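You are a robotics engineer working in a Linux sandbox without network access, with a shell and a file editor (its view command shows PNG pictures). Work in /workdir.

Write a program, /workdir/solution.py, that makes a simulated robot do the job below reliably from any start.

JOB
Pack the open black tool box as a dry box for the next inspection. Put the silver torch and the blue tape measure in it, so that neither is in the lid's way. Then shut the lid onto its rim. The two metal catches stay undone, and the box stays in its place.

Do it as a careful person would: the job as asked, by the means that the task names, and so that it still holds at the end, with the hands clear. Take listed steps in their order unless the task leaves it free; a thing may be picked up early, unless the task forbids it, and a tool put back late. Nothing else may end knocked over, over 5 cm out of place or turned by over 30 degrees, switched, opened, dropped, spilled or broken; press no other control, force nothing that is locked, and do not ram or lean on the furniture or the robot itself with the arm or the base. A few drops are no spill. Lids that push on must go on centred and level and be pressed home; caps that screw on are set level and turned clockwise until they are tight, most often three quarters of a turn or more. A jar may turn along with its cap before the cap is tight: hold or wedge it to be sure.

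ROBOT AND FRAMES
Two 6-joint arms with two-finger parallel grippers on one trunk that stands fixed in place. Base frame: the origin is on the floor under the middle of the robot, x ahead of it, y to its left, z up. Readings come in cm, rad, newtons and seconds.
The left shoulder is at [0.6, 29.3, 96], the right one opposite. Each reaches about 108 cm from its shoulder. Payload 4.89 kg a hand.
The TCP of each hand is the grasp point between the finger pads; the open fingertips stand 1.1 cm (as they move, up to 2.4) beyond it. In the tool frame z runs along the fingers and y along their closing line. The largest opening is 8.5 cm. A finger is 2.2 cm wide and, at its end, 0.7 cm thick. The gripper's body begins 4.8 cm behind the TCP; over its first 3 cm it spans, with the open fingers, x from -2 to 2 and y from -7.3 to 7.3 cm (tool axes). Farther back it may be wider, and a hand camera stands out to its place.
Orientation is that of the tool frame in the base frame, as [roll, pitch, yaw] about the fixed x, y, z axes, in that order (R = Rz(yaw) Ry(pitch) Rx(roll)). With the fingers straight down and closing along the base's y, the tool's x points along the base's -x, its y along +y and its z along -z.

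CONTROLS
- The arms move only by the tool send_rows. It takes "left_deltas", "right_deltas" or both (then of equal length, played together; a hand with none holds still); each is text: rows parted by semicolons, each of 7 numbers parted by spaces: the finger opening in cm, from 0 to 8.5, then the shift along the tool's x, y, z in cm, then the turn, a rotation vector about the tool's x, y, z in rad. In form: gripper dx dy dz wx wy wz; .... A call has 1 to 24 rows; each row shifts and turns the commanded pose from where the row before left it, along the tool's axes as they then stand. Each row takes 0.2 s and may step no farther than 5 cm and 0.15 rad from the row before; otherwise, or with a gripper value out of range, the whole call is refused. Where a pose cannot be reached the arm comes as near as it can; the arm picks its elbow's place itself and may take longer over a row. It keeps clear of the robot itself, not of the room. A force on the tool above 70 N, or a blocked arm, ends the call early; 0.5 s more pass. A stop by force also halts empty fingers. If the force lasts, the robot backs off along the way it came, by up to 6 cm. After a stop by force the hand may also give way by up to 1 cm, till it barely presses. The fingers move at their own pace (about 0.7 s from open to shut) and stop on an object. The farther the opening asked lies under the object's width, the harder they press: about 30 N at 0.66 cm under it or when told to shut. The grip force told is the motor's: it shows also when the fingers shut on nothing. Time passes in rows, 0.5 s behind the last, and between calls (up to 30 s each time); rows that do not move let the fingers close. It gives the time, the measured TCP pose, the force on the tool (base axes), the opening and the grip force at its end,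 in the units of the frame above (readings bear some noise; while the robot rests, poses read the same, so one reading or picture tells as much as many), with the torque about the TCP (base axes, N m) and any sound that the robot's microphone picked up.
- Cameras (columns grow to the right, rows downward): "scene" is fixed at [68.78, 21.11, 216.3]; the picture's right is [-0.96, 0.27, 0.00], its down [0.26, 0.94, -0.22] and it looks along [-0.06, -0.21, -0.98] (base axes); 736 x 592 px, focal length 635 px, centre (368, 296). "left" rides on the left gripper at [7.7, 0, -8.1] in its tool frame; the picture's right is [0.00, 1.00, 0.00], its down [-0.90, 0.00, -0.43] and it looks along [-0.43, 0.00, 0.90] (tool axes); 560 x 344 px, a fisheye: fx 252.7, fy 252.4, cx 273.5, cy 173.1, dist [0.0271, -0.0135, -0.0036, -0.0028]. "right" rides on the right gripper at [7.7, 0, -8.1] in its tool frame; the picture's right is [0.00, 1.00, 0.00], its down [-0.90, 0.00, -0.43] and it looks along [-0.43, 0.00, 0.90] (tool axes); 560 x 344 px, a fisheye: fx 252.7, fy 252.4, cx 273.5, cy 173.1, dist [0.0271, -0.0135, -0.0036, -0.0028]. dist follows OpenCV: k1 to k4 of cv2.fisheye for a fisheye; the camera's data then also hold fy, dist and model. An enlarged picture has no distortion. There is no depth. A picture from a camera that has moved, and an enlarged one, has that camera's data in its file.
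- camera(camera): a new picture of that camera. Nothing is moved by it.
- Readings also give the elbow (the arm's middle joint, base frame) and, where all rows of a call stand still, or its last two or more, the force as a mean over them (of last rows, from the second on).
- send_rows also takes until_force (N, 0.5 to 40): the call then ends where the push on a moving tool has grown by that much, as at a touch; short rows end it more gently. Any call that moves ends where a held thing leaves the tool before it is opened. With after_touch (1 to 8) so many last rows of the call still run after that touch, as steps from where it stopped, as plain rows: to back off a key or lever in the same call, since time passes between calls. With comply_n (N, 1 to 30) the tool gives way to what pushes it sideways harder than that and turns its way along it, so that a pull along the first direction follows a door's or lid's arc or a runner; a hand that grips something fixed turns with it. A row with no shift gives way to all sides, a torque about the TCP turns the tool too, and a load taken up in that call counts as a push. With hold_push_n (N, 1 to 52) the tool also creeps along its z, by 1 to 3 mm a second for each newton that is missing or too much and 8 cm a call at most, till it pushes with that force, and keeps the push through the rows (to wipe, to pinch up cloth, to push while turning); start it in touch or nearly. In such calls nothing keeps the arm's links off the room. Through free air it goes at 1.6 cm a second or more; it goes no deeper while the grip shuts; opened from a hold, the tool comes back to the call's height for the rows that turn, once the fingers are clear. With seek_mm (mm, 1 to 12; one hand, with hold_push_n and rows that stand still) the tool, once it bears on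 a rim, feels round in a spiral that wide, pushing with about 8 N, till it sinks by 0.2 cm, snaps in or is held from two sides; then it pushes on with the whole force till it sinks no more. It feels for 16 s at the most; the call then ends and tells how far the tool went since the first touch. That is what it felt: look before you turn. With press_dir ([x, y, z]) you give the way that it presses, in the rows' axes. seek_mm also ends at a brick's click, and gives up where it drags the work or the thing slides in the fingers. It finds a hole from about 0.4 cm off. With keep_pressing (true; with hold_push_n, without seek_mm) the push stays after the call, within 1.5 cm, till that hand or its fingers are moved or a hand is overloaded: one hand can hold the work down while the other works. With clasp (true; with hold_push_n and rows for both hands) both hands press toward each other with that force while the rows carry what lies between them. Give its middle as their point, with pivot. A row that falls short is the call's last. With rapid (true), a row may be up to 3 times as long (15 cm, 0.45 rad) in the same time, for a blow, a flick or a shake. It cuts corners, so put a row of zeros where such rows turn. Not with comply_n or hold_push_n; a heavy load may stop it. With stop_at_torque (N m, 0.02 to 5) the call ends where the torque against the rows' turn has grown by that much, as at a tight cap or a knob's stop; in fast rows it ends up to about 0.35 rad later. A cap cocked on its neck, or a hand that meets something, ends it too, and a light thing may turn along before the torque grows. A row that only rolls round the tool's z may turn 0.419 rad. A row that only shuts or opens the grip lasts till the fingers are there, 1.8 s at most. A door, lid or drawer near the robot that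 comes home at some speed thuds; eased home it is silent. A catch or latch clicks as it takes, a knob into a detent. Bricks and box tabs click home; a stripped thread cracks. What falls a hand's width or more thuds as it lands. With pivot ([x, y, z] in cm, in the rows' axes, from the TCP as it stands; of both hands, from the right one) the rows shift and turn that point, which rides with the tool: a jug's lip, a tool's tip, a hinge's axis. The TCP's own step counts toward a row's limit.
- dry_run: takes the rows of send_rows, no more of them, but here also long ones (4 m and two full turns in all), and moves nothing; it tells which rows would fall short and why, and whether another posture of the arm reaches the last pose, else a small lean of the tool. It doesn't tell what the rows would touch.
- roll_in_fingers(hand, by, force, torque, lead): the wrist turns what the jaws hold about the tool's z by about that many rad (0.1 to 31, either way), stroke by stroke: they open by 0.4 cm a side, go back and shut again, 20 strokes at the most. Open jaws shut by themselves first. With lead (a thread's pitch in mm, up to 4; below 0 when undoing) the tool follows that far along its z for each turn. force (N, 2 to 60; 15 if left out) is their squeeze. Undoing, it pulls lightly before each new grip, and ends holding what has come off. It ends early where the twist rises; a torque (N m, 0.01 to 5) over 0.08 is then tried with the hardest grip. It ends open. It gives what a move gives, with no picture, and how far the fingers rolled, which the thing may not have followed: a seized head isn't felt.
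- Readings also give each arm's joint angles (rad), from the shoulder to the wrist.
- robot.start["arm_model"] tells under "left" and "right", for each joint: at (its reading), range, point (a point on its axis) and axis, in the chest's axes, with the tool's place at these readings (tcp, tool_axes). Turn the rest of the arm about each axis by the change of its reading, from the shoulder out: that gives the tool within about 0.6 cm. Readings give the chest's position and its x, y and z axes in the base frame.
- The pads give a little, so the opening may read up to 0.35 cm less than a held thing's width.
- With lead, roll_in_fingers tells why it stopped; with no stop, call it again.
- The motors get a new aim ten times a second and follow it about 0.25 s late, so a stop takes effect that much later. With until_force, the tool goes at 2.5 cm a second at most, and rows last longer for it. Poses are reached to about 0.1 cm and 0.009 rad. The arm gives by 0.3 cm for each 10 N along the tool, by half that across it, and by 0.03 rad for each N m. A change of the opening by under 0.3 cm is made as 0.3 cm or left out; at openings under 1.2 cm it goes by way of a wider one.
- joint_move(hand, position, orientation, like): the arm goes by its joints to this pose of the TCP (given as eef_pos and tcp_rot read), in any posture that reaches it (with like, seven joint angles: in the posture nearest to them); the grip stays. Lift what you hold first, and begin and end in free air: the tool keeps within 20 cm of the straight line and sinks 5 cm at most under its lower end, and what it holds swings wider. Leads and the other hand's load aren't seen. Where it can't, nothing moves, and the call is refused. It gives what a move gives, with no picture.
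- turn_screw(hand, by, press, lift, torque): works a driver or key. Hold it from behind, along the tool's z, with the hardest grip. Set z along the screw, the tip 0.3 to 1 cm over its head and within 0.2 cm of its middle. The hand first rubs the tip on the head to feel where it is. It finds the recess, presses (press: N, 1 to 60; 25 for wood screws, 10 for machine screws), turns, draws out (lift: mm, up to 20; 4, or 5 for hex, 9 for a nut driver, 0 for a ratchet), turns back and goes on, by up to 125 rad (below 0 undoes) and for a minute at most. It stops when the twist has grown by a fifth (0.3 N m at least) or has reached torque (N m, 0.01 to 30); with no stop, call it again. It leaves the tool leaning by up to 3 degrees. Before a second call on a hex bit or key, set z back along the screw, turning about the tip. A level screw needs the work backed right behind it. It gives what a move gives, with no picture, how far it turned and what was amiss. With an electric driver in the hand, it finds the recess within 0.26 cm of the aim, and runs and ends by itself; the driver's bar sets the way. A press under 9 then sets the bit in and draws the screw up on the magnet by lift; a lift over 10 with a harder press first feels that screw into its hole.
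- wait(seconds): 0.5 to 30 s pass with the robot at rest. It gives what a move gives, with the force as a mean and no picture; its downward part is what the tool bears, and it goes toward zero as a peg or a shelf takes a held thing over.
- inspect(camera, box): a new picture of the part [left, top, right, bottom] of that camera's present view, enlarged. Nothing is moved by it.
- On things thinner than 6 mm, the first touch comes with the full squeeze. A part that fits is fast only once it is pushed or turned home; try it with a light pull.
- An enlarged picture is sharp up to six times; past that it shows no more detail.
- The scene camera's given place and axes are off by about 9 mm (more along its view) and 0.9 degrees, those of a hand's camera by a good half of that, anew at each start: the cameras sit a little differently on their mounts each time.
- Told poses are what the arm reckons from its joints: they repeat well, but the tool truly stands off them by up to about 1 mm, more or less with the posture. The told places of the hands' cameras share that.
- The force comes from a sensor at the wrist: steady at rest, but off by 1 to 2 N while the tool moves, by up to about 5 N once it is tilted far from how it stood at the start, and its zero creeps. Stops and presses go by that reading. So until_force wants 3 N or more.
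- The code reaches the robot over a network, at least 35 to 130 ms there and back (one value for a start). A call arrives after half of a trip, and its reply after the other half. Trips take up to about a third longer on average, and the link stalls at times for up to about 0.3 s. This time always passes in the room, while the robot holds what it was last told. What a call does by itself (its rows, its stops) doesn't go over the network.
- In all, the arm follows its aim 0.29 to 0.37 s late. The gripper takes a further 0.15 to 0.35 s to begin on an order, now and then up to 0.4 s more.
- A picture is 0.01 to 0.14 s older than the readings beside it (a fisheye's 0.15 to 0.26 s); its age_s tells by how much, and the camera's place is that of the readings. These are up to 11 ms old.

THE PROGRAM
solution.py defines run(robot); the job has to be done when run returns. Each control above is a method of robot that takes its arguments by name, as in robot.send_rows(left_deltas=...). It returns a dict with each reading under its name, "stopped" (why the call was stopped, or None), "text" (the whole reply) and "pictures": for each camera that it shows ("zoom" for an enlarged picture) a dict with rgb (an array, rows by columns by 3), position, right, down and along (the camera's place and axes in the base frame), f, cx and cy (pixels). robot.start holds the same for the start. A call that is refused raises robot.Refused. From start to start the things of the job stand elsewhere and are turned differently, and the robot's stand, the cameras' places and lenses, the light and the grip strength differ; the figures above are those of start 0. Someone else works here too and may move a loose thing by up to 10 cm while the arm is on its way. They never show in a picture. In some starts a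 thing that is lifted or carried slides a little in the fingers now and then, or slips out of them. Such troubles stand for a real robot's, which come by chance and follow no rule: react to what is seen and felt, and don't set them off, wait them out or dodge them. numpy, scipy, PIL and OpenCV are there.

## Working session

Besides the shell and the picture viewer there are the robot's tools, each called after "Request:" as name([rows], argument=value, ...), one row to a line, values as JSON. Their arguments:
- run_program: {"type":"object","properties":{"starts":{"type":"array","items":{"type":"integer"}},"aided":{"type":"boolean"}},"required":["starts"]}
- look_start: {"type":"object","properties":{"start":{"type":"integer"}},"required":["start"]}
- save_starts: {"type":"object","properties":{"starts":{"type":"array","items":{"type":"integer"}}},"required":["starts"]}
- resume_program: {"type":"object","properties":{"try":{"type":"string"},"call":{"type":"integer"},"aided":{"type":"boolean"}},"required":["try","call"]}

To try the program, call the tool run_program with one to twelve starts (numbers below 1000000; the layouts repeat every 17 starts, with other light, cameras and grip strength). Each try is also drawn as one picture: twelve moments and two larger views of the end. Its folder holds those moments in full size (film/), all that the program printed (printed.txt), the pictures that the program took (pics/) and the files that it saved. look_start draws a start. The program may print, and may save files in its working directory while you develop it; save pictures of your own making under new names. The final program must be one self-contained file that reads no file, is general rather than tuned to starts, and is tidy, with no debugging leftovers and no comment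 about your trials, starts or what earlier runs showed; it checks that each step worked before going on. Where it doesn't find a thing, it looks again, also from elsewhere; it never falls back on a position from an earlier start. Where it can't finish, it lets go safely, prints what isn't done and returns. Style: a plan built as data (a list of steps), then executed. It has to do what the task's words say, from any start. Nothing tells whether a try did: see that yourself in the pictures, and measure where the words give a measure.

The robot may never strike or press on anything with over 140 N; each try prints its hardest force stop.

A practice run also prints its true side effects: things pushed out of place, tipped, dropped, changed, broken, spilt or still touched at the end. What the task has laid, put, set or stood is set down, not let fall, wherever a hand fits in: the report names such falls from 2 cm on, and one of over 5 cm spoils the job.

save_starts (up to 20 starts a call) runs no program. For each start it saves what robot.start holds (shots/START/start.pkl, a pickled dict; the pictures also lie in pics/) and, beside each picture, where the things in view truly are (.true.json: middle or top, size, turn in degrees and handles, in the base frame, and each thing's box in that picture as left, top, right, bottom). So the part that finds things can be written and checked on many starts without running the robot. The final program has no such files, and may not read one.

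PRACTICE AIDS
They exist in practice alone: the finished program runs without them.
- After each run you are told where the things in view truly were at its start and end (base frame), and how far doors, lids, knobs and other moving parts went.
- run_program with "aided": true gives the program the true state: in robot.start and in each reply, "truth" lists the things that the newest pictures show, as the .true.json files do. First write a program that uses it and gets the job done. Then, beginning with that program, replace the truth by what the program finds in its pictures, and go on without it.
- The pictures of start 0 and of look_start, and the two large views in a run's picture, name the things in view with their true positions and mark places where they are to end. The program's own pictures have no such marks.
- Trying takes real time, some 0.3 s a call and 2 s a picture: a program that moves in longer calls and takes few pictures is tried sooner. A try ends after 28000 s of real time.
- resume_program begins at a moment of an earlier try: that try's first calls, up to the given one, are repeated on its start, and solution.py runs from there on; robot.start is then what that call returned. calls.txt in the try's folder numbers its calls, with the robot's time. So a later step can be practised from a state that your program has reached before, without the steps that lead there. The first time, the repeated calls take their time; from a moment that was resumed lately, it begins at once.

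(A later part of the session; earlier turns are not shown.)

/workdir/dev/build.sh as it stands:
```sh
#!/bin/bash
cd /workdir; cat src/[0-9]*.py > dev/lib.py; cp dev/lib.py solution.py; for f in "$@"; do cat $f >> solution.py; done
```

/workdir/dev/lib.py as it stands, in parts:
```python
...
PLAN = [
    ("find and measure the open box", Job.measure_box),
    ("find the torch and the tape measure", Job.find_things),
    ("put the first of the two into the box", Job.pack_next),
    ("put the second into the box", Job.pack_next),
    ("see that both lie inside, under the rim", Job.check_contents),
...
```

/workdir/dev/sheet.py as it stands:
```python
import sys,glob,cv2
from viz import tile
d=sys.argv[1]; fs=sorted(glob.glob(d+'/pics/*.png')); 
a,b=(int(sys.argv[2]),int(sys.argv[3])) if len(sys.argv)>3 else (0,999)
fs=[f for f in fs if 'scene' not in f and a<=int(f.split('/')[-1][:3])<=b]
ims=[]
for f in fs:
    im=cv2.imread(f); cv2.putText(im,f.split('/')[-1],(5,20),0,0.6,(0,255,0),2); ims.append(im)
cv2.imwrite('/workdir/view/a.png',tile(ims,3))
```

View /workdir/view/contents.png

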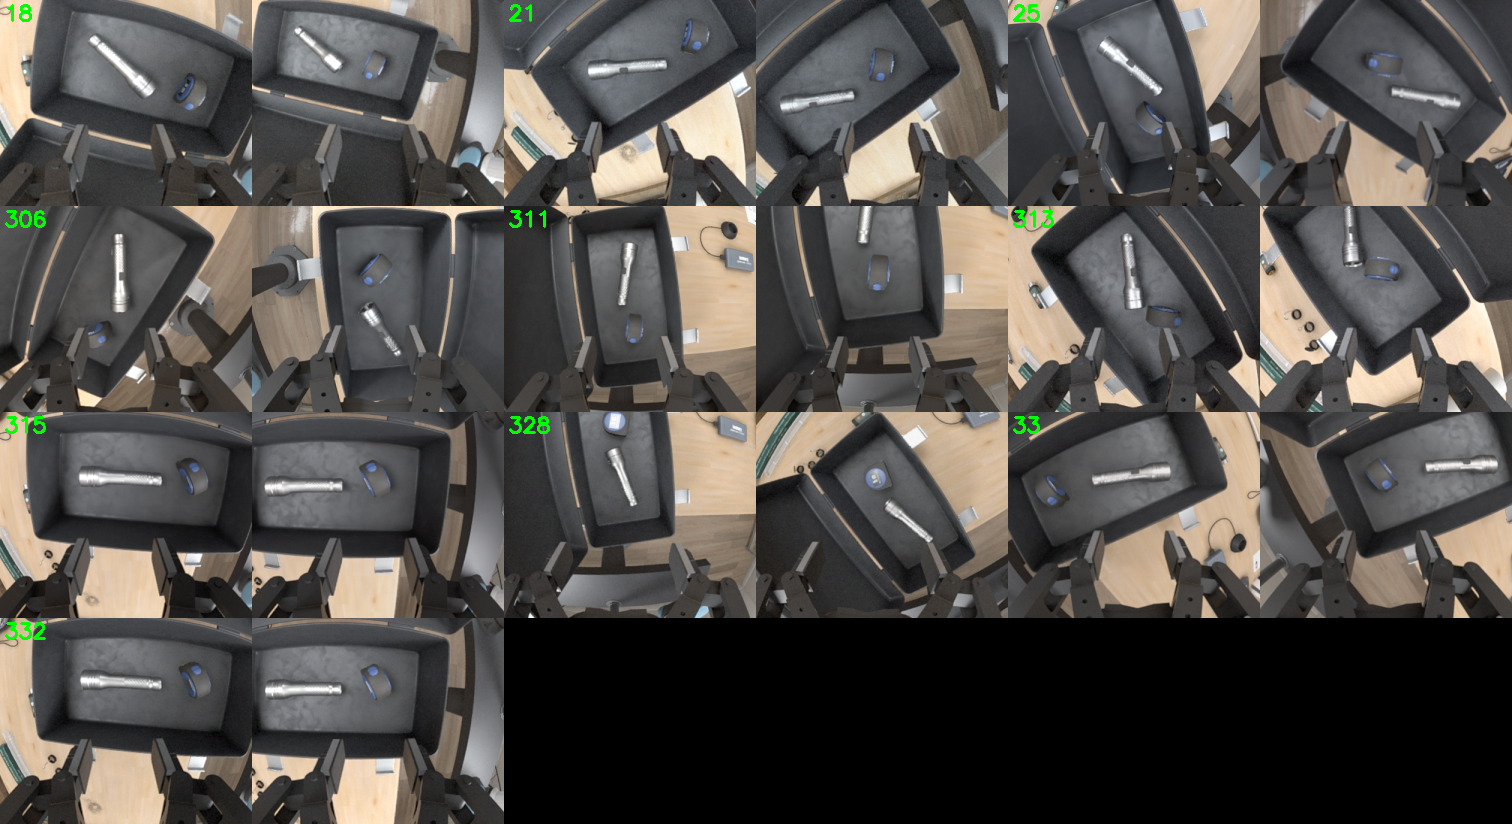

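Request:
run_program(starts=[510,511,512,513,514,515,516,517,518,519,520,521])

```text
start 510: the program ran to its end; ended at 378 s after 165 calls; force stops 0; side effects: none; picture: runs/044_start510/film.png
truly, at the start (base frame, cm): torch middle [71.0, -37.2, 95.2], turned 143.0 degrees; tool box middle [72.6, -3.0, 99.1], turned -88.0 degrees; tape measure middle [61.6, 36.6, 96.3], turned -46.0 degrees; tool box lid middle [90.6, -2.4, 114.8], turned to 105.0 degrees (shut 0.0, open 105.0); right tool box catch middle [59.9, -14.6, 101.4], turned to 90.0 degrees (shut 0.0, open 90.0)
truly, at the end (base frame, cm): torch middle [73.2, -9.1, 95.6], turned 121.0 degrees; tool box middle [72.6, -3.0, 99.1], turned -88.0 degrees; tape measure middle [70.9, 6.1, 96.7], turned -133.0 degrees; tool box lid middle [72.7, -3.0, 109.8], turned to -0.0 degrees (shut 0.0, open 105.0)
truly, parts that move: tool box lid turns from 0 (shut) to 105 (open) degrees: 105 at the start, -0 to 105 on the way, -0 at the end; right tool box catch turns from 0 (shut) to 90 (open) degrees: 90 at the start, 90 to 90 on the way, 90 at the end; left tool box catch turns from 0 (shut) to 90 (open) degrees: 90 at the start, 90 to 90 on the way, 90 at the end; kitchen scale tare button slides from 0 (shut) to 2 (open) mm: -0 at the start, -0 to -0 on the way, -0 at the end; camera box inner flap turns from 0 (shut) to 150 (open) degrees: 93 at the start, 93 to 93 on the way, 93 at the end; camera box dust flap turns from 0 (shut) to 140 (open) degrees: 88.8 at the start, 88.8 to 88.8 on the way, 88.8 at the end; camera box end flap turns from 0 (shut) to 160 (open) degrees: 90 at the start, 90 to 90 on the way, 90 at the end; case zip slides from 104 (shut) to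 0 (open) mm: 0 at the start, 0 to 0 on the way, 0 at the end
Done: find and measure the open box.
Done: find the torch and the tape measure.
Done: put the first of the two into the box.
The torch has slipped out of the fingers.
Done: put the second into the box.
Done: see that both lie inside, under the rim.
Done: shut the lid onto its rim.
Done: take the hands clear.

start 511: the program ran to its end; ended at 1066 s after 434 calls; force stops 0; side effects: none; picture: runs/044_start511/film.png
truly, at the start (base frame, cm): torch middle [64.4, -51.8, 95.2], turned 121.0 degrees; tool box middle [67.5, -8.1, 99.1], turned -14.0 degrees; tape measure middle [72.2, 28.1, 96.3], turned 34.0 degrees; tool box lid middle [71.8, 9.4, 114.8], turned to 105.0 degrees (shut 0.0, open 105.0); left tool box catch middle [53.5, -18.2, 101.4], turned to 90.0 degrees (shut 0.0, open 90.0)
truly, at the end (base frame, cm): torch middle [61.9, -6.5, 95.6], turned 165.0 degrees; tool box middle [67.5, -8.1, 99.1], turned -14.0 degrees; tape measure middle [76.4, -9.9, 95.0], turned -13.0 degrees; tool box lid middle [67.5, -8.0, 109.8], turned to -0.0 degrees (shut 0.0, open 105.0)
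truly, parts that move: tool box lid turns from 0 (shut) to 105 (open) degrees: 105 at the start, -0 to 105 on the way, -0 at the end; left tool box catch turns from 0 (shut) to 90 (open) degrees: 90 at the start, 90 to 90 on the way, 90 at the end; right tool box catch turns from 0 (shut) to 90 (open) degrees: 90 at the start, 90 to 90 on the way, 90 at the end; kitchen scale tare button slides from 0 (shut) to 2 (open) mm: -0 at the start, -0 to -0 on the way, -0 at the end; recorder power button slides from 0 (shut) to 2 (open) mm: -0 at the start, -0 to -0 on the way, -0 at the end; camera box dust flap turns from 0 (shut) to 140 (open) degrees: 88.8 at the start, 88.8 to 88.8 on the way, 88.8 at the end; camera box inner flap turns from 0 (shut) to 150 (open) degrees: 93 at the start, 93 to 93 on the way, 93 at the end; camera box end flap turns from 0 (shut) to 160 (open) degrees: 90 at the start, 90 to 90 on the way, 90 at the end
Done: find and measure the open box.
Done: find the torch and the tape measure.
The tape measure has slipped out of the fingers.
The tape measure has slipped out of the fingers.
Done: put the first of the two into the box.
The tape measure has slipped out of the fingers.
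The tape measure has slipped out of the fingers.
The tape measure has slipped out of the fingers.
The tape measure has slipped out of the fingers.
The tape measure has slipped out of the fingers.
The tape measure has slipped out of the fingers.
The tape measure has slipped out of the fingers.
The tape measure has slipped out of the fingers.
Done: put the second into the box.
Done: see that both lie inside, under the rim.
Done: shut the lid onto its rim.
Done: take the hands clear.

start 512: the program ran to its end; ended at 459 s after 198 calls; force stops 0; side effects: camera box dust was changed; picture: runs/044_start512/film.png
truly, at the start (base frame, cm): torch middle [57.8, -48.5, 95.2], turned 63.0 degrees; tool box middle [69.9, 5.8, 99.1], turned -103.0 degrees; tape measure middle [56.8, 43.0, 96.3], turned 88.0 degrees; tool box lid middle [87.4, 1.7, 114.8], turned to 105.0 degrees (shut 0.0, open 105.0); right tool box catch middle [54.6, -2.2, 101.4], turned to 90.0 degrees (shut 0.0, open 90.0)
truly, at the end (base frame, cm): torch middle [69.0, -0.3, 95.6], turned 106.0 degrees; tool box middle [69.9, 5.8, 99.1], turned -103.0 degrees; tape measure middle [56.8, 43.0, 96.3], turned 88.0 degrees; tool box lid middle [87.4, 1.7, 114.8], turned to 105.0 degrees (shut 0.0, open 105.0)
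truly, parts that move: tool box lid turns from 0 (shut) to 105 (open) degrees: 105 at the start, 105 to 105 on the way, 105 at the end; right tool box catch turns from 0 (shut) to 90 (open) degrees: 90 at the start, 90 to 90 on the way, 90 at the end; left tool box catch turns from 0 (shut) to 90 (open) degrees: 90 at the start, 90 to 90 on the way, 90 at the end; kitchen scale tare button slides from 0 (shut) to 2 (open) mm: -0 at the start, -0 to -0 on the way, -0 at the end; camera box dust flap turns from 0 (shut) to 140 (open) degrees: 88.8 at the start, 52.8 to 88.8 on the way, 52.8 at the end; camera box inner flap turns from 0 (shut) to 150 (open) degrees: 93 at the start, 93 to 93 on the way, 93 at the end; recorder power button slides from 0 (shut) to 2 (open) mm: -0 at the start, -0 to -0 on the way, -0 at the end; camera box end flap turns from 0 (shut) to 160 (open) degrees: 90 at the start, 85.9 to 90 on the way, 86.1 at the end
Done: find and measure the open box.
Done: find the torch and the tape measure.
Done: put the first of the two into the box.
Stopped: no way was found to bring the tape measure into the box. Not done: put the second into the box; see that both lie inside, under the rim; shut the lid onto its rim; take the hands clear.

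start 513: the program ran to its end; ended at 395 s after 173 calls; force stops 0; side effects: none; picture: runs/044_start513/film.png
truly, at the start (base frame, cm): torch middle [60.5, -24.3, 95.2], turned 19.0 degrees; tool box middle [67.6, 2.0, 99.1], turned -90.0 degrees; tape measure middle [74.3, 31.0, 96.3], turned -65.0 degrees; tool box lid middle [85.6, 2.0, 114.8], turned to 105.0 degrees (shut 0.0, open 105.0); right tool box catch middle [54.5, -9.2, 101.4], turned to 90.0 degrees (shut 0.0, open 90.0)
truly, at the end (base frame, cm): tool box middle [67.6, 2.0, 99.1], turned -90.0 degrees; tool box lid middle [67.7, 2.0, 109.8], turned to -0.0 degrees (shut 0.0, open 105.0)
truly, parts that move: tool box lid turns from 0 (shut) to 105 (open) degrees: 105 at the start, -0 to 105 on the way, -0 at the end; right tool box catch turns from 0 (shut) to 90 (open) degrees: 90 at the start, 90 to 90 on the way, 90 at the end; left tool box catch turns from 0 (shut) to 90 (open) degrees: 90 at the start, 90 to 90 on the way, 90 at the end; kitchen scale tare button slides from 0 (shut) to 2 (open) mm: -0 at the start, -0 to -0 on the way, -0 at the end; long carton flap turns from 0 (shut) to 150 (open) degrees: 104.9 at the start, 104.9 to 104.9 on the way, 104.9 at the end; meter power button slides from 0 (shut) to 2 (open) mm: -0 at the start, -0 to -0 on the way, -0 at the end; camera box dust flap turns from 0 (shut) to 140 (open) degrees: 88.8 at the start, 88.8 to 88.8 on the way, 88.8 at the end; recorder power button slides from 0 (shut) to 2 (open) mm: -0 at the start, -0 to -0 on the way, -0 at the end
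Done: find and measure the open box.
Done: find the torch and the tape measure.
The torch has slipped out of the fingers.
The torch has slipped out of the fingers.
Done: put the first of the two into the box.
Done: put the second into the box.
Done: see that both lie inside, under the rim.
Done: shut the lid onto its rim.
Done: take the hands clear.

start 514: the program ran to its end; ended at 401 s after 160 calls; force stops 0; side effects: none; picture: runs/044_start514/film.png
truly, at the start (base frame, cm): torch middle [74.2, -49.5, 95.2], turned 83.0 degrees; tool box middle [71.8, 7.4, 99.1], turned -174.0 degrees; tape measure middle [70.8, 31.2, 96.3], turned 19.0 degrees; tool box lid middle [73.6, -10.5, 114.8], turned to 105.0 degrees (shut 0.0, open 105.0); right tool box catch middle [59.3, 19.3, 101.4], turned to 90.0 degrees (shut 0.0, open 90.0)
truly, at the end (base frame, cm): tool box middle [71.8, 7.4, 99.1], turned -174.0 degrees; tool box lid middle [71.8, 7.3, 109.8], turned to -0.0 degrees (shut 0.0, open 105.0)
truly, parts that move: tool box lid turns from 0 (shut) to 105 (open) degrees: 105 at the start, -0 to 105 on the way, -0 at the end; right tool box catch turns from 0 (shut) to 90 (open) degrees: 90 at the start, 90 to 90 on the way, 90 at the end; left tool box catch turns from 0 (shut) to 90 (open) degrees: 90 at the start, 90 to 90 on the way, 90 at the end; kitchen scale tare button slides from 0 (shut) to 2 (open) mm: -0 at the start, -0 to -0 on the way, -0 at the end; camera box dust flap turns from 0 (shut) to 140 (open) degrees: 88.8 at the start, 88.8 to 88.8 on the way, 88.8 at the end; camera box inner flap turns from 0 (shut) to 150 (open) degrees: 93 at the start, 93 to 93 on the way, 93 at the end; camera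 box end flap turns from 0 (shut) to 160 (open) degrees: 90 at the start, 90 to 90 on the way, 90 at the end; recorder power button slides from 0 (shut) to 2 (open) mm: -0 at the start, -0 to -0 on the way, -0 at the end
Done: find and measure the open box.
Done: find the torch and the tape measure.
Done: put the first of the two into the box.
Done: put the second into the box.
Done: see that both lie inside, under the rim.
Done: shut the lid onto its rim.
Done: take the hands clear.

start 515: the program ran to its end; ended at 344 s after 144 calls; force stops 0; side effects: none; picture: runs/044_start515/film.png
truly, at the start (base frame, cm): torch middle [64.9, -26.5, 95.2], turned 17.0 degrees; tool box middle [70.0, -4.7, 99.1], turned 7.0 degrees; tape measure middle [74.7, 34.8, 96.3], turned -165.0 degrees; tool box lid middle [67.7, 13.1, 114.8], turned to 105.0 degrees (shut 0.0, open 105.0); left tool box catch middle [60.7, -19.1, 101.4], turned to 90.0 degrees (shut 0.0, open 90.0)
truly, at the end (base frame, cm): torch middle [63.7, -3.2, 95.6], turned 21.0 degrees; tool box middle [70.0, -4.7, 99.1], turned 8.0 degrees; tape measure middle [79.1, -3.2, 96.7], turned 172.0 degrees; tool box lid middle [70.0, -4.6, 109.8], turned to -0.0 degrees (shut 0.0, open 105.0)
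truly, parts that move: tool box lid turns from 0 (shut) to 105 (open) degrees: 105 at the start, -0 to 105 on the way, -0 at the end; left tool box catch turns from 0 (shut) to 90 (open) degrees: 90 at the start, 90 to 90 on the way, 90 at the end; right tool box catch turns from 0 (shut) to 90 (open) degrees: 90 at the start, 90 to 90 on the way, 90 at the end; long carton flap turns from 0 (shut) to 150 (open) degrees: 104.9 at the start, 104.9 to 104.9 on the way, 104.9 at the end; meter power button slides from 0 (shut) to 2 (open) mm: -0 at the start, -0 to -0 on the way, -0 at the end; kitchen scale tare button slides from 0 (shut) to 2 (open) mm: -0 at the start, -0 to -0 on the way, -0 at the end; camera power button slides from 0 (shut) to 2 (open) mm: -0 at the start, -0 to -0 on the way, -0 at the end; camera light button slides from 0 (shut) to 2 (open) mm: -0 at the start, -0 to -0 on the way, -0 at the end
Done: find and measure the open box.
Done: find the torch and the tape measure.
Done: put the first of the two into the box.
Done: put the second into the box.
Done: see that both lie inside, under the rim.
Done: shut the lid onto its rim.
Done: take the hands clear.

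start 516: the program ran to its end; ended at 362 s after 155 calls; force stops 0; side effects: none; picture: runs/044_start516/film.png
truly, at the start (base frame, cm): torch middle [72.9, -45.1, 95.2], turned 146.0 degrees; tool box middle [73.4, -1.1, 99.1], turned -73.0 degrees; tape measure middle [81.5, 28.2, 96.3], turned 5.0 degrees; tool box lid middle [90.5, 4.1, 114.8], turned to 105.0 degrees (shut 0.0, open 105.0); left tool box catch middle [57.5, 5.7, 101.4], turned to 90.0 degrees (shut 0.0, open 90.0)
truly, at the end (base frame, cm): tool box middle [73.4, -1.1, 99.1], turned -73.0 degrees; tool box lid middle [73.4, -1.1, 109.8], turned to -0.0 degrees (shut 0.0, open 105.0)
truly, parts that move: tool box lid turns from 0 (shut) to 105 (open) degrees: 105 at the start, -0 to 105 on the way, -0 at the end; left tool box catch turns from 0 (shut) to 90 (open) degrees: 90 at the start, 90 to 90 on the way, 90 at the end; right tool box catch turns from 0 (shut) to 90 (open) degrees: 90 at the start, 90 to 90 on the way, 90 at the end; kitchen scale tare button slides from 0 (shut) to 2 (open) mm: -0 at the start, -0 to -0 on the way, -0 at the end; recorder power button slides from 0 (shut) to 2 (open) mm: -0 at the start, -0 to -0 on the way, -0 at the end; record button slides from 0 (shut) to 2 (open) mm: -0 at the start, -0 to -0 on the way, -0 at the end; long carton flap turns from 0 (shut) to 150 (open) degrees: 104.9 at the start, 104.9 to 104.9 on the way, 104.9 at the end; meter power button slides from 0 (shut) to 2 (open) mm: -0 at the start, -0 to -0 on the way, -0 at the end
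Done: find and measure the open box.
Done: find the torch and the tape measure.
The torch has slipped out of the fingers.
Done: put the first of the two into the box.
Done: put the second into the box.
Done: see that both lie inside, under the rim.
Done: shut the lid onto its rim.
Done: take the hands clear.

start 517: the program ran to its end; ended at 293 s after 121 calls; force stops 0; side effects: none; picture: runs/044_start517/film.png
truly, at the start (base frame, cm): torch middle [62.7, -29.6, 95.2], turned 161.0 degrees; tool box middle [75.0, 10.3, 99.1], turned 96.0 degrees; tape measure middle [76.8, 43.7, 96.3], turned 13.0 degrees; tool box lid middle [57.1, 8.3, 114.8], turned to 105.0 degrees (shut 0.0, open 105.0)
truly, at the end (base frame, cm): tool box middle [74.6, 10.3, 99.1], turned 96.0 degrees; tool box lid middle [74.6, 10.3, 109.8], turned to -0.0 degrees (shut 0.0, open 105.0)
truly, parts that move: tool box lid turns from 0 (shut) to 105 (open) degrees: 105 at the start, -0 to 105 on the way, -0 at the end; right tool box catch turns from 0 (shut) to 90 (open) degrees: 90 at the start, 90 to 90 on the way, 90 at the end; left tool box catch turns from 0 (shut) to 90 (open) degrees: 90 at the start, 90 to 90 on the way, 90 at the end; kitchen scale tare button slides from 0 (shut) to 2 (open) mm: -0 at the start, -0 to -0 on the way, -0 at the end; long carton flap turns from 0 (shut) to 150 (open) degrees: 104.9 at the start, 104.9 to 104.9 on the way, 104.9 at the end; meter power button slides from 0 (shut) to 2 (open) mm: -0 at the start, -0 to -0 on the way, -0 at the end; camera light button slides from 0 (shut) to 2 (open) mm: -0 at the start, -0 to -0 on the way, -0 at the end; camera power button slides from 0 (shut) to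 2 (open) mm: -0 at the start, -0 to -0 on the way, -0 at the end
Done: find and measure the open box.
Done: find the torch and the tape measure.
Done: put the first of the two into the box.
Done: put the second into the box.
Done: see that both lie inside, under the rim.
Done: shut the lid onto its rim.
Done: take the hands clear.

start 518: the program ran to its end; ended at 312 s after 128 calls; force stops 0; side effects: none; picture: runs/044_start518/film.png
truly, at the start (base frame, cm): torch middle [62.5, -55.8, 95.2], turned -34.0 degrees; tool box middle [68.6, -0.8, 99.1], turned -41.0 degrees; tape measure middle [57.4, 32.1, 96.3], turned -133.0 degrees; tool box lid middle [80.2, 12.8, 114.8], turned to 105.0 degrees (shut 0.0, open 105.0); left tool box catch middle [51.5, -3.5, 101.4], turned to 90.0 degrees (shut 0.0, open 90.0)
truly, at the end (base frame, cm): torch middle [73.4, -4.5, 95.6], turned -11.0 degrees; tool box middle [68.6, -0.8, 99.1], turned -41.0 degrees; tape measure middle [59.0, 5.6, 96.7], turned -175.0 degrees; tool box lid middle [68.6, -0.7, 109.8], turned to -0.0 degrees (shut 0.0, open 105.0)
truly, parts that move: tool box lid turns from 0 (shut) to 105 (open) degrees: 105 at the start, -0 to 105 on the way, -0 at the end; left tool box catch turns from 0 (shut) to 90 (open) degrees: 90 at the start, 90 to 90 on the way, 90 at the end; right tool box catch turns from 0 (shut) to 90 (open) degrees: 90 at the start, 90 to 90 on the way, 90 at the end; kitchen scale tare button slides from 0 (shut) to 2 (open) mm: -0 at the start, -0 to -0 on the way, -0 at the end; recorder power button slides from 0 (shut) to 2 (open) mm: -0 at the start, -0 to -0 on the way, -0 at the end; camera box dust flap turns from 0 (shut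) to 140 (open) degrees: 88.8 at the start, 88.8 to 88.8 on the way, 88.8 at the end; record button slides from 0 (shut) to 2 (open) mm: -0 at the start, -0 to -0 on the way, -0 at the end; stop button slides from 0 (shut) to 2 (open) mm: -0 at the start, -0 to -0 on the way, -0 at the end
Done: find and measure the open box.
Done: find the torch and the tape measure.
Done: put the first of the two into the box.
Done: put the second into the box.
Done: see that both lie inside, under the rim.
Done: shut the lid onto its rim.
Done: take the hands clear.

start 519: the program ran to its end; ended at 363 s after 151 calls; force stops 0; side effects: none; picture: runs/044_start519/film.png
truly, at the start (base frame, cm): torch middle [59.9, -29.0, 95.2], turned 19.0 degrees; tool box middle [68.4, -7.6, 99.1], turned 177.0 degrees; tape measure middle [76.8, 16.7, 96.3], turned -58.0 degrees; tool box lid middle [67.4, -25.6, 114.8], turned to 105.0 degrees (shut 0.0, open 105.0); right tool box catch middle [58.0, 6.1, 101.4], turned to 90.0 degrees (shut 0.0, open 90.0)
truly, at the end (base frame, cm): torch middle [73.8, -8.3, 95.6], turned -4.0 degrees; tool box middle [68.3, -7.7, 99.1], turned 177.0 degrees; tape measure middle [59.2, -9.4, 96.7], turned -64.0 degrees; tool box lid middle [68.3, -7.8, 109.8], turned to -0.0 degrees (shut 0.0, open 105.0)
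truly, parts that move: tool box lid turns from 0 (shut) to 105 (open) degrees: 105 at the start, 0 to 105 on the way, -0 at the end; right tool box catch turns from 0 (shut) to 90 (open) degrees: 90 at the start, 90 to 90 on the way, 90 at the end; left tool box catch turns from 0 (shut) to 90 (open) degrees: 90 at the start, 90 to 90 on the way, 90 at the end; kitchen scale tare button slides from 0 (shut) to 2 (open) mm: -0 at the start, -0 to -0 on the way, -0 at the end; camera box dust flap turns from 0 (shut) to 140 (open) degrees: 88.8 at the start, 88.8 to 88.8 on the way, 88.8 at the end; camera box inner flap turns from 0 (shut) to 150 (open) degrees: 93 at the start, 93 to 93 on the way, 93 at the end; camera box end flap turns from 0 (shut) to 160 (open) degrees: 90 at the start, 90 to 90 on the way, 90 at the end; case zip slides from 104 (shut) to 0 (open) mm: 0 at the start, 0 to 0 on the way, 0 at the end
Done: find and measure the open box.
Done: find the torch and the tape measure.
Done: put the first of the two into the box.
Done: put the second into the box.
Done: see that both lie inside, under the rim.
Done: shut the lid onto its rim.
Done: take the hands clear.

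start 520: the program ran to its end; ended at 259 s after 118 calls; force stops 0; side effects: none; picture: runs/044_start520/film.png
truly, at the start (base frame, cm): torch middle [66.8, -40.9, 95.2], turned 105.0 degrees; tool box middle [61.2, 10.3, 99.1], turned 87.0 degrees; tape measure middle [66.2, 39.1, 96.3], turned -152.0 degrees; tool box lid middle [43.3, 11.1, 114.8], turned to 105.0 degrees (shut 0.0, open 105.0)
truly, at the end (base frame, cm): tool box middle [61.1, 10.2, 99.1], turned 87.0 degrees; tool box lid middle [61.0, 10.2, 109.8], turned to -0.0 degrees (shut 0.0, open 105.0)
truly, parts that move: tool box lid turns from 0 (shut) to 105 (open) degrees: 105 at the start, -0 to 105 on the way, -0 at the end; left tool box catch turns from 0 (shut) to 90 (open) degrees: 90 at the start, 90 to 90 on the way, 90 at the end; right tool box catch turns from 0 (shut) to 90 (open) degrees: 90 at the start, 90 to 90 on the way, 90 at the end; camera box dust flap turns from 0 (shut) to 140 (open) degrees: 88.8 at the start, 88.8 to 88.8 on the way, 88.8 at the end; camera box inner flap turns from 0 (shut) to 150 (open) degrees: 93 at the start, 93 to 93 on the way, 93 at the end; camera box end flap turns from 0 (shut) to 160 (open) degrees: 90 at the start, 90 to 90 on the way, 90 at the end; kitchen scale tare button slides from 0 (shut) to 2 (open) mm: -0 at the start, -0 to -0 on the way, -0 at the end; recorder power button slides from 0 (shut) to 2 (open) mm: -0 at the start, -0 to -0 on the way, -0 at the end
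Done: find and measure the open box.
Done: find the torch and the tape measure.
Done: put the first of the two into the box.
Done: put the second into the box.
Done: see that both lie inside, under the rim.
Done: shut the lid onto its rim.
Done: take the hands clear.

start 521: the program ran to its end; ended at 282 s after 123 calls; force stops 0; side effects: none; picture: runs/044_start521/film.png
truly, at the start (base frame, cm): torch middle [63.5, -40.5, 95.2], turned 78.0 degrees; tool box middle [62.9, -3.0, 99.1], turned -121.0 degrees; tape measure middle [64.9, 24.9, 96.3], turned -94.0 degrees; tool box lid middle [78.3, -12.1, 114.8], turned to 105.0 degrees (shut 0.0, open 105.0); left tool box catch middle [57.3, 13.3, 101.4], turned to 90.0 degrees (shut 0.0, open 90.0); right tool box catch middle [45.9, -6.0, 101.4], turned to 90.0 degrees (shut 0.0, open 90.0)
truly, at the end (base frame, cm): tool box middle [62.9, -3.0, 99.1], turned -121.0 degrees; tool box lid middle [62.9, -3.0, 109.8], turned to -0.0 degrees (shut 0.0, open 105.0)
truly, parts that move: tool box lid turns from 0 (shut) to 105 (open) degrees: 105 at the start, -0 to 105 on the way, -0 at the end; left tool box catch turns from 0 (shut) to 90 (open) degrees: 90 at the start, 90 to 90 on the way, 90 at the end; right tool box catch turns from 0 (shut) to 90 (open) degrees: 90 at the start, 90 to 90 on the way, 90 at the end; kitchen scale tare button slides from 0 (shut) to 2 (open) mm: -0 at the start, -0 to -0 on the way, -0 at the end; camera box inner flap turns from 0 (shut) to 150 (open) degrees: 93 at the start, 93 to 93 on the way, 93 at the end; camera box dust flap turns from 0 (shut) to 140 (open) degrees: 88.8 at the start, 88.8 to 88.8 on the way, 88.8 at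 the end; camera box end flap turns from 0 (shut) to 160 (open) degrees: 90 at the start, 90 to 90 on the way, 90 at the end; long carton flap turns from 0 (shut) to 150 (open) degrees: 104.9 at the start, 104.9 to 104.9 on the way, 104.9 at the end
Done: find and measure the open box.
Done: find the torch and the tape measure.
Done: put the first of the two into the box.
Done: put the second into the box.
Done: see that both lie inside, under the rim.
Done: shut the lid onto its rim.
Done: take the hands clear.
```

```bash
cd /workdir; ls runs/044_start512/pics/*.png | xargs -n1 basename | tr '\n' ' '; cd dev; python sheet.py ../runs/044_start512 76 130
```

```text
000_left.png 000_right.png 000_scene.png 005_scene.png 010_left.png 016_left.png 019_left.png 026_right.png 032_right.png 036_right.png 040_right.png 044_right.png 048_right.png 054_right.png 059_right.png 064_right.png 070_right.png 072_scene.png 079_right.png 084_right.png 089_scene.png 091_scene.png 094_right.png 099_right.png 105_right.png 110_scene.png 112_scene.png 115_right.png 120_right.png 125_right.png 131_right.png 135_scene.png 137_scene.png 140_right.png 145_right.png 149_right.png 155_scene.png 157_scene.png 160_right.png 165_right.png 169_right.png 175_scene.png 177_scene.png 180_right.png 184_right.png 189_right.png 198_scene.png 200_scene.png 203_right.png 207_right.png 212_right.png 217_right.png 222_scene.png 224_scene.png 227_right.png 231_right.png 
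```

View /workdir/runs/044_start512/film.png

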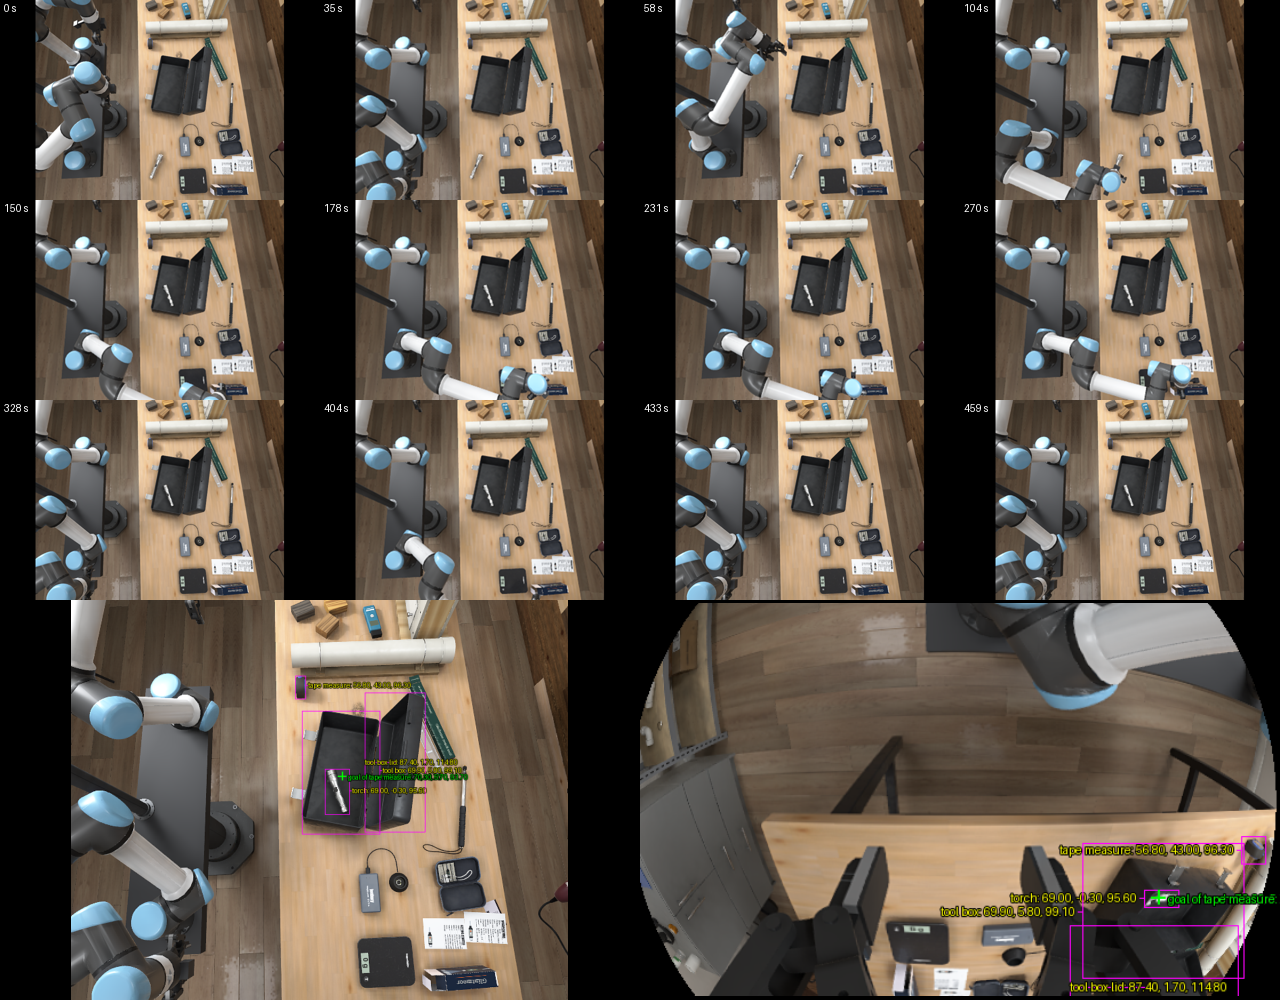

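View /workdir/view/a.png

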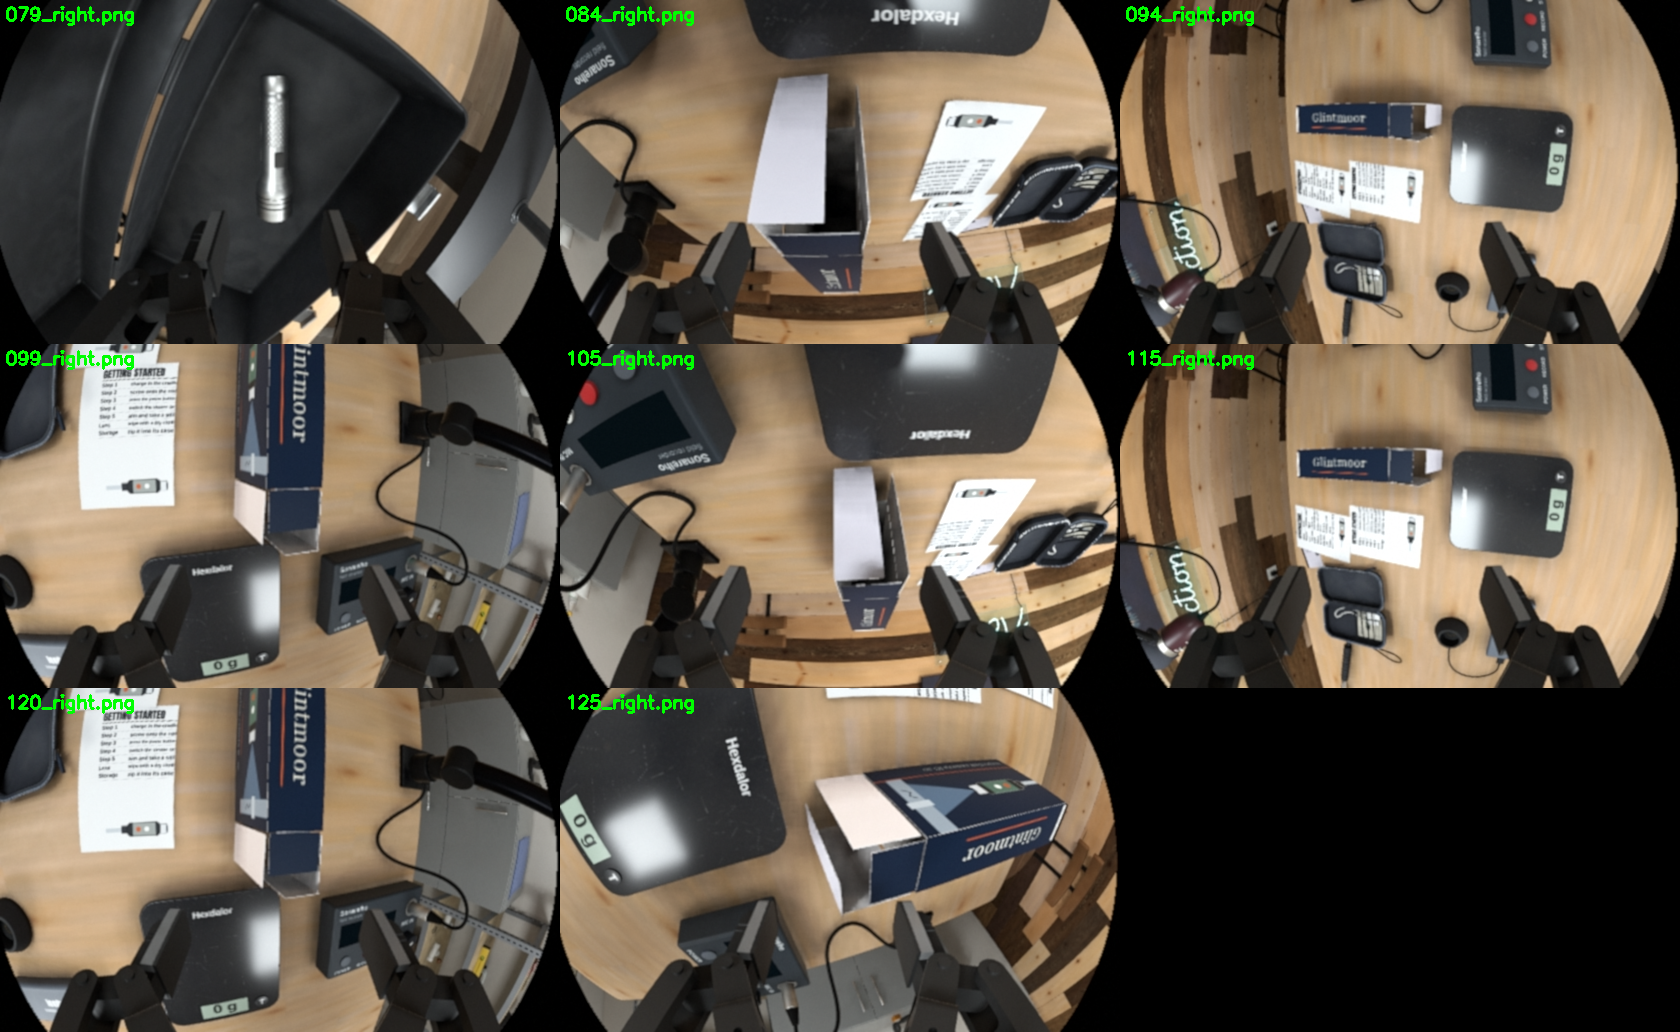

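```bash
cd /workdir; cat > dev/only_find.py <<'E'

PLAN[:] = PLAN[:2]
E
dev/build.sh dev/hook.py dev/only_find.py; cd dev; python sheet.py ../runs/044_start511 40 175; ls ../runs/044_start511/pics/*.png | wc -l
```

```text
120
```

Request:
run_program(starts=[512], aided=true)

```text
start 512: the program ran to its end; ended at 95 s after 39 calls; force stops 0; side effects: none; picture: runs/045_start512/film.png
truly, at the start (base frame, cm): torch middle [57.8, -48.5, 95.2], turned 63.0 degrees; tool box middle [69.9, 5.8, 99.1], turned -103.0 degrees; tape measure middle [56.8, 43.0, 96.3], turned 88.0 degrees; tool box lid middle [87.4, 1.7, 114.8], turned to 105.0 degrees (shut 0.0, open 105.0); right tool box catch middle [54.6, -2.2, 101.4], turned to 90.0 degrees (shut 0.0, open 90.0)
truly, at the end (base frame, cm): torch middle [57.8, -48.5, 95.2], turned 63.0 degrees; tool box middle [69.9, 5.8, 99.1], turned -103.0 degrees; tape measure middle [56.8, 43.0, 96.3], turned 88.0 degrees; tool box lid middle [87.4, 1.7, 114.8], turned to 105.0 degrees (shut 0.0, open 105.0); camera box dust flap middle [95.7, -63.8, 102.2], turned to 88.8 degrees (shut 0.0, open 140.0); camera box inner flap middle [95.3, -61.5, 97.6], turned to 93.0 degrees (shut 0.0, open 150.0); camera box end flap middle [93.8, -65.4, 97.8], turned to 90.0 degrees (shut 0.0, open 160.0); camera box middle [105.1, -64.1, 97.6], turned 178.0 degrees; kitchen scale middle [81.5, -58.5, 93.9], turned -90.0 degrees; user guide leaflet middle [102.3, -51.1, 93.1], its own corners [[95.6, -45.7, 93.0], [95.5, -47.2, 93.0], [109.5, -47.9, 93.0], [109.6, -46.4, 93.0]], 57% lying open; case zip middle [104.6, -44.6, 94.8], slid to 0.0 (shut 10.4, open 0.0); kitchen scale tare button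 middle [74.6, -63.4, 94.9], slid to -0.0 (shut 0.0, open 0.2); recorder power button middle [79.2, -74.4, 96.9], slid to -0.0 (shut 0.0, open 0.2); record button middle [79.2, -78.3, 96.9], slid to -0.0 (shut 0.0, open 0.2); audio recorder middle [82.0, -80.5, 94.9], turned -90.0 degrees; microphone cable middle [92.4, -85.3, 98.2]
truly, parts that move: tool box lid turns from 0 (shut) to 105 (open) degrees: 105 at the start, 105 to 105 on the way, 105 at the end; right tool box catch turns from 0 (shut) to 90 (open) degrees: 90 at the start, 90 to 90 on the way, 90 at the end; left tool box catch turns from 0 (shut) to 90 (open) degrees: 90 at the start, 90 to 90 on the way, 90 at the end; kitchen scale tare button slides from 0 (shut) to 2 (open) mm: -0 at the start, -0 to -0 on the way, -0 at the end; camera box dust flap turns from 0 (shut) to 140 (open) degrees: 88.8 at the start, 88.8 to 88.8 on the way, 88.8 at the end; camera box inner flap turns from 0 (shut) to 150 (open) degrees: 93 at the start, 93 to 93 on the way, 93 at the end; recorder power button slides from 0 (shut) to 2 (open) mm: -0 at the start, -0 to -0 on the way, -0 at the end; camera box end flap turns from 0 (shut) to 160 (open) degrees: 90 at the start, 90 to 90 on the way, 90 at the end

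cpu 13.0 #39 Done: find the torch and the tape measure.
```

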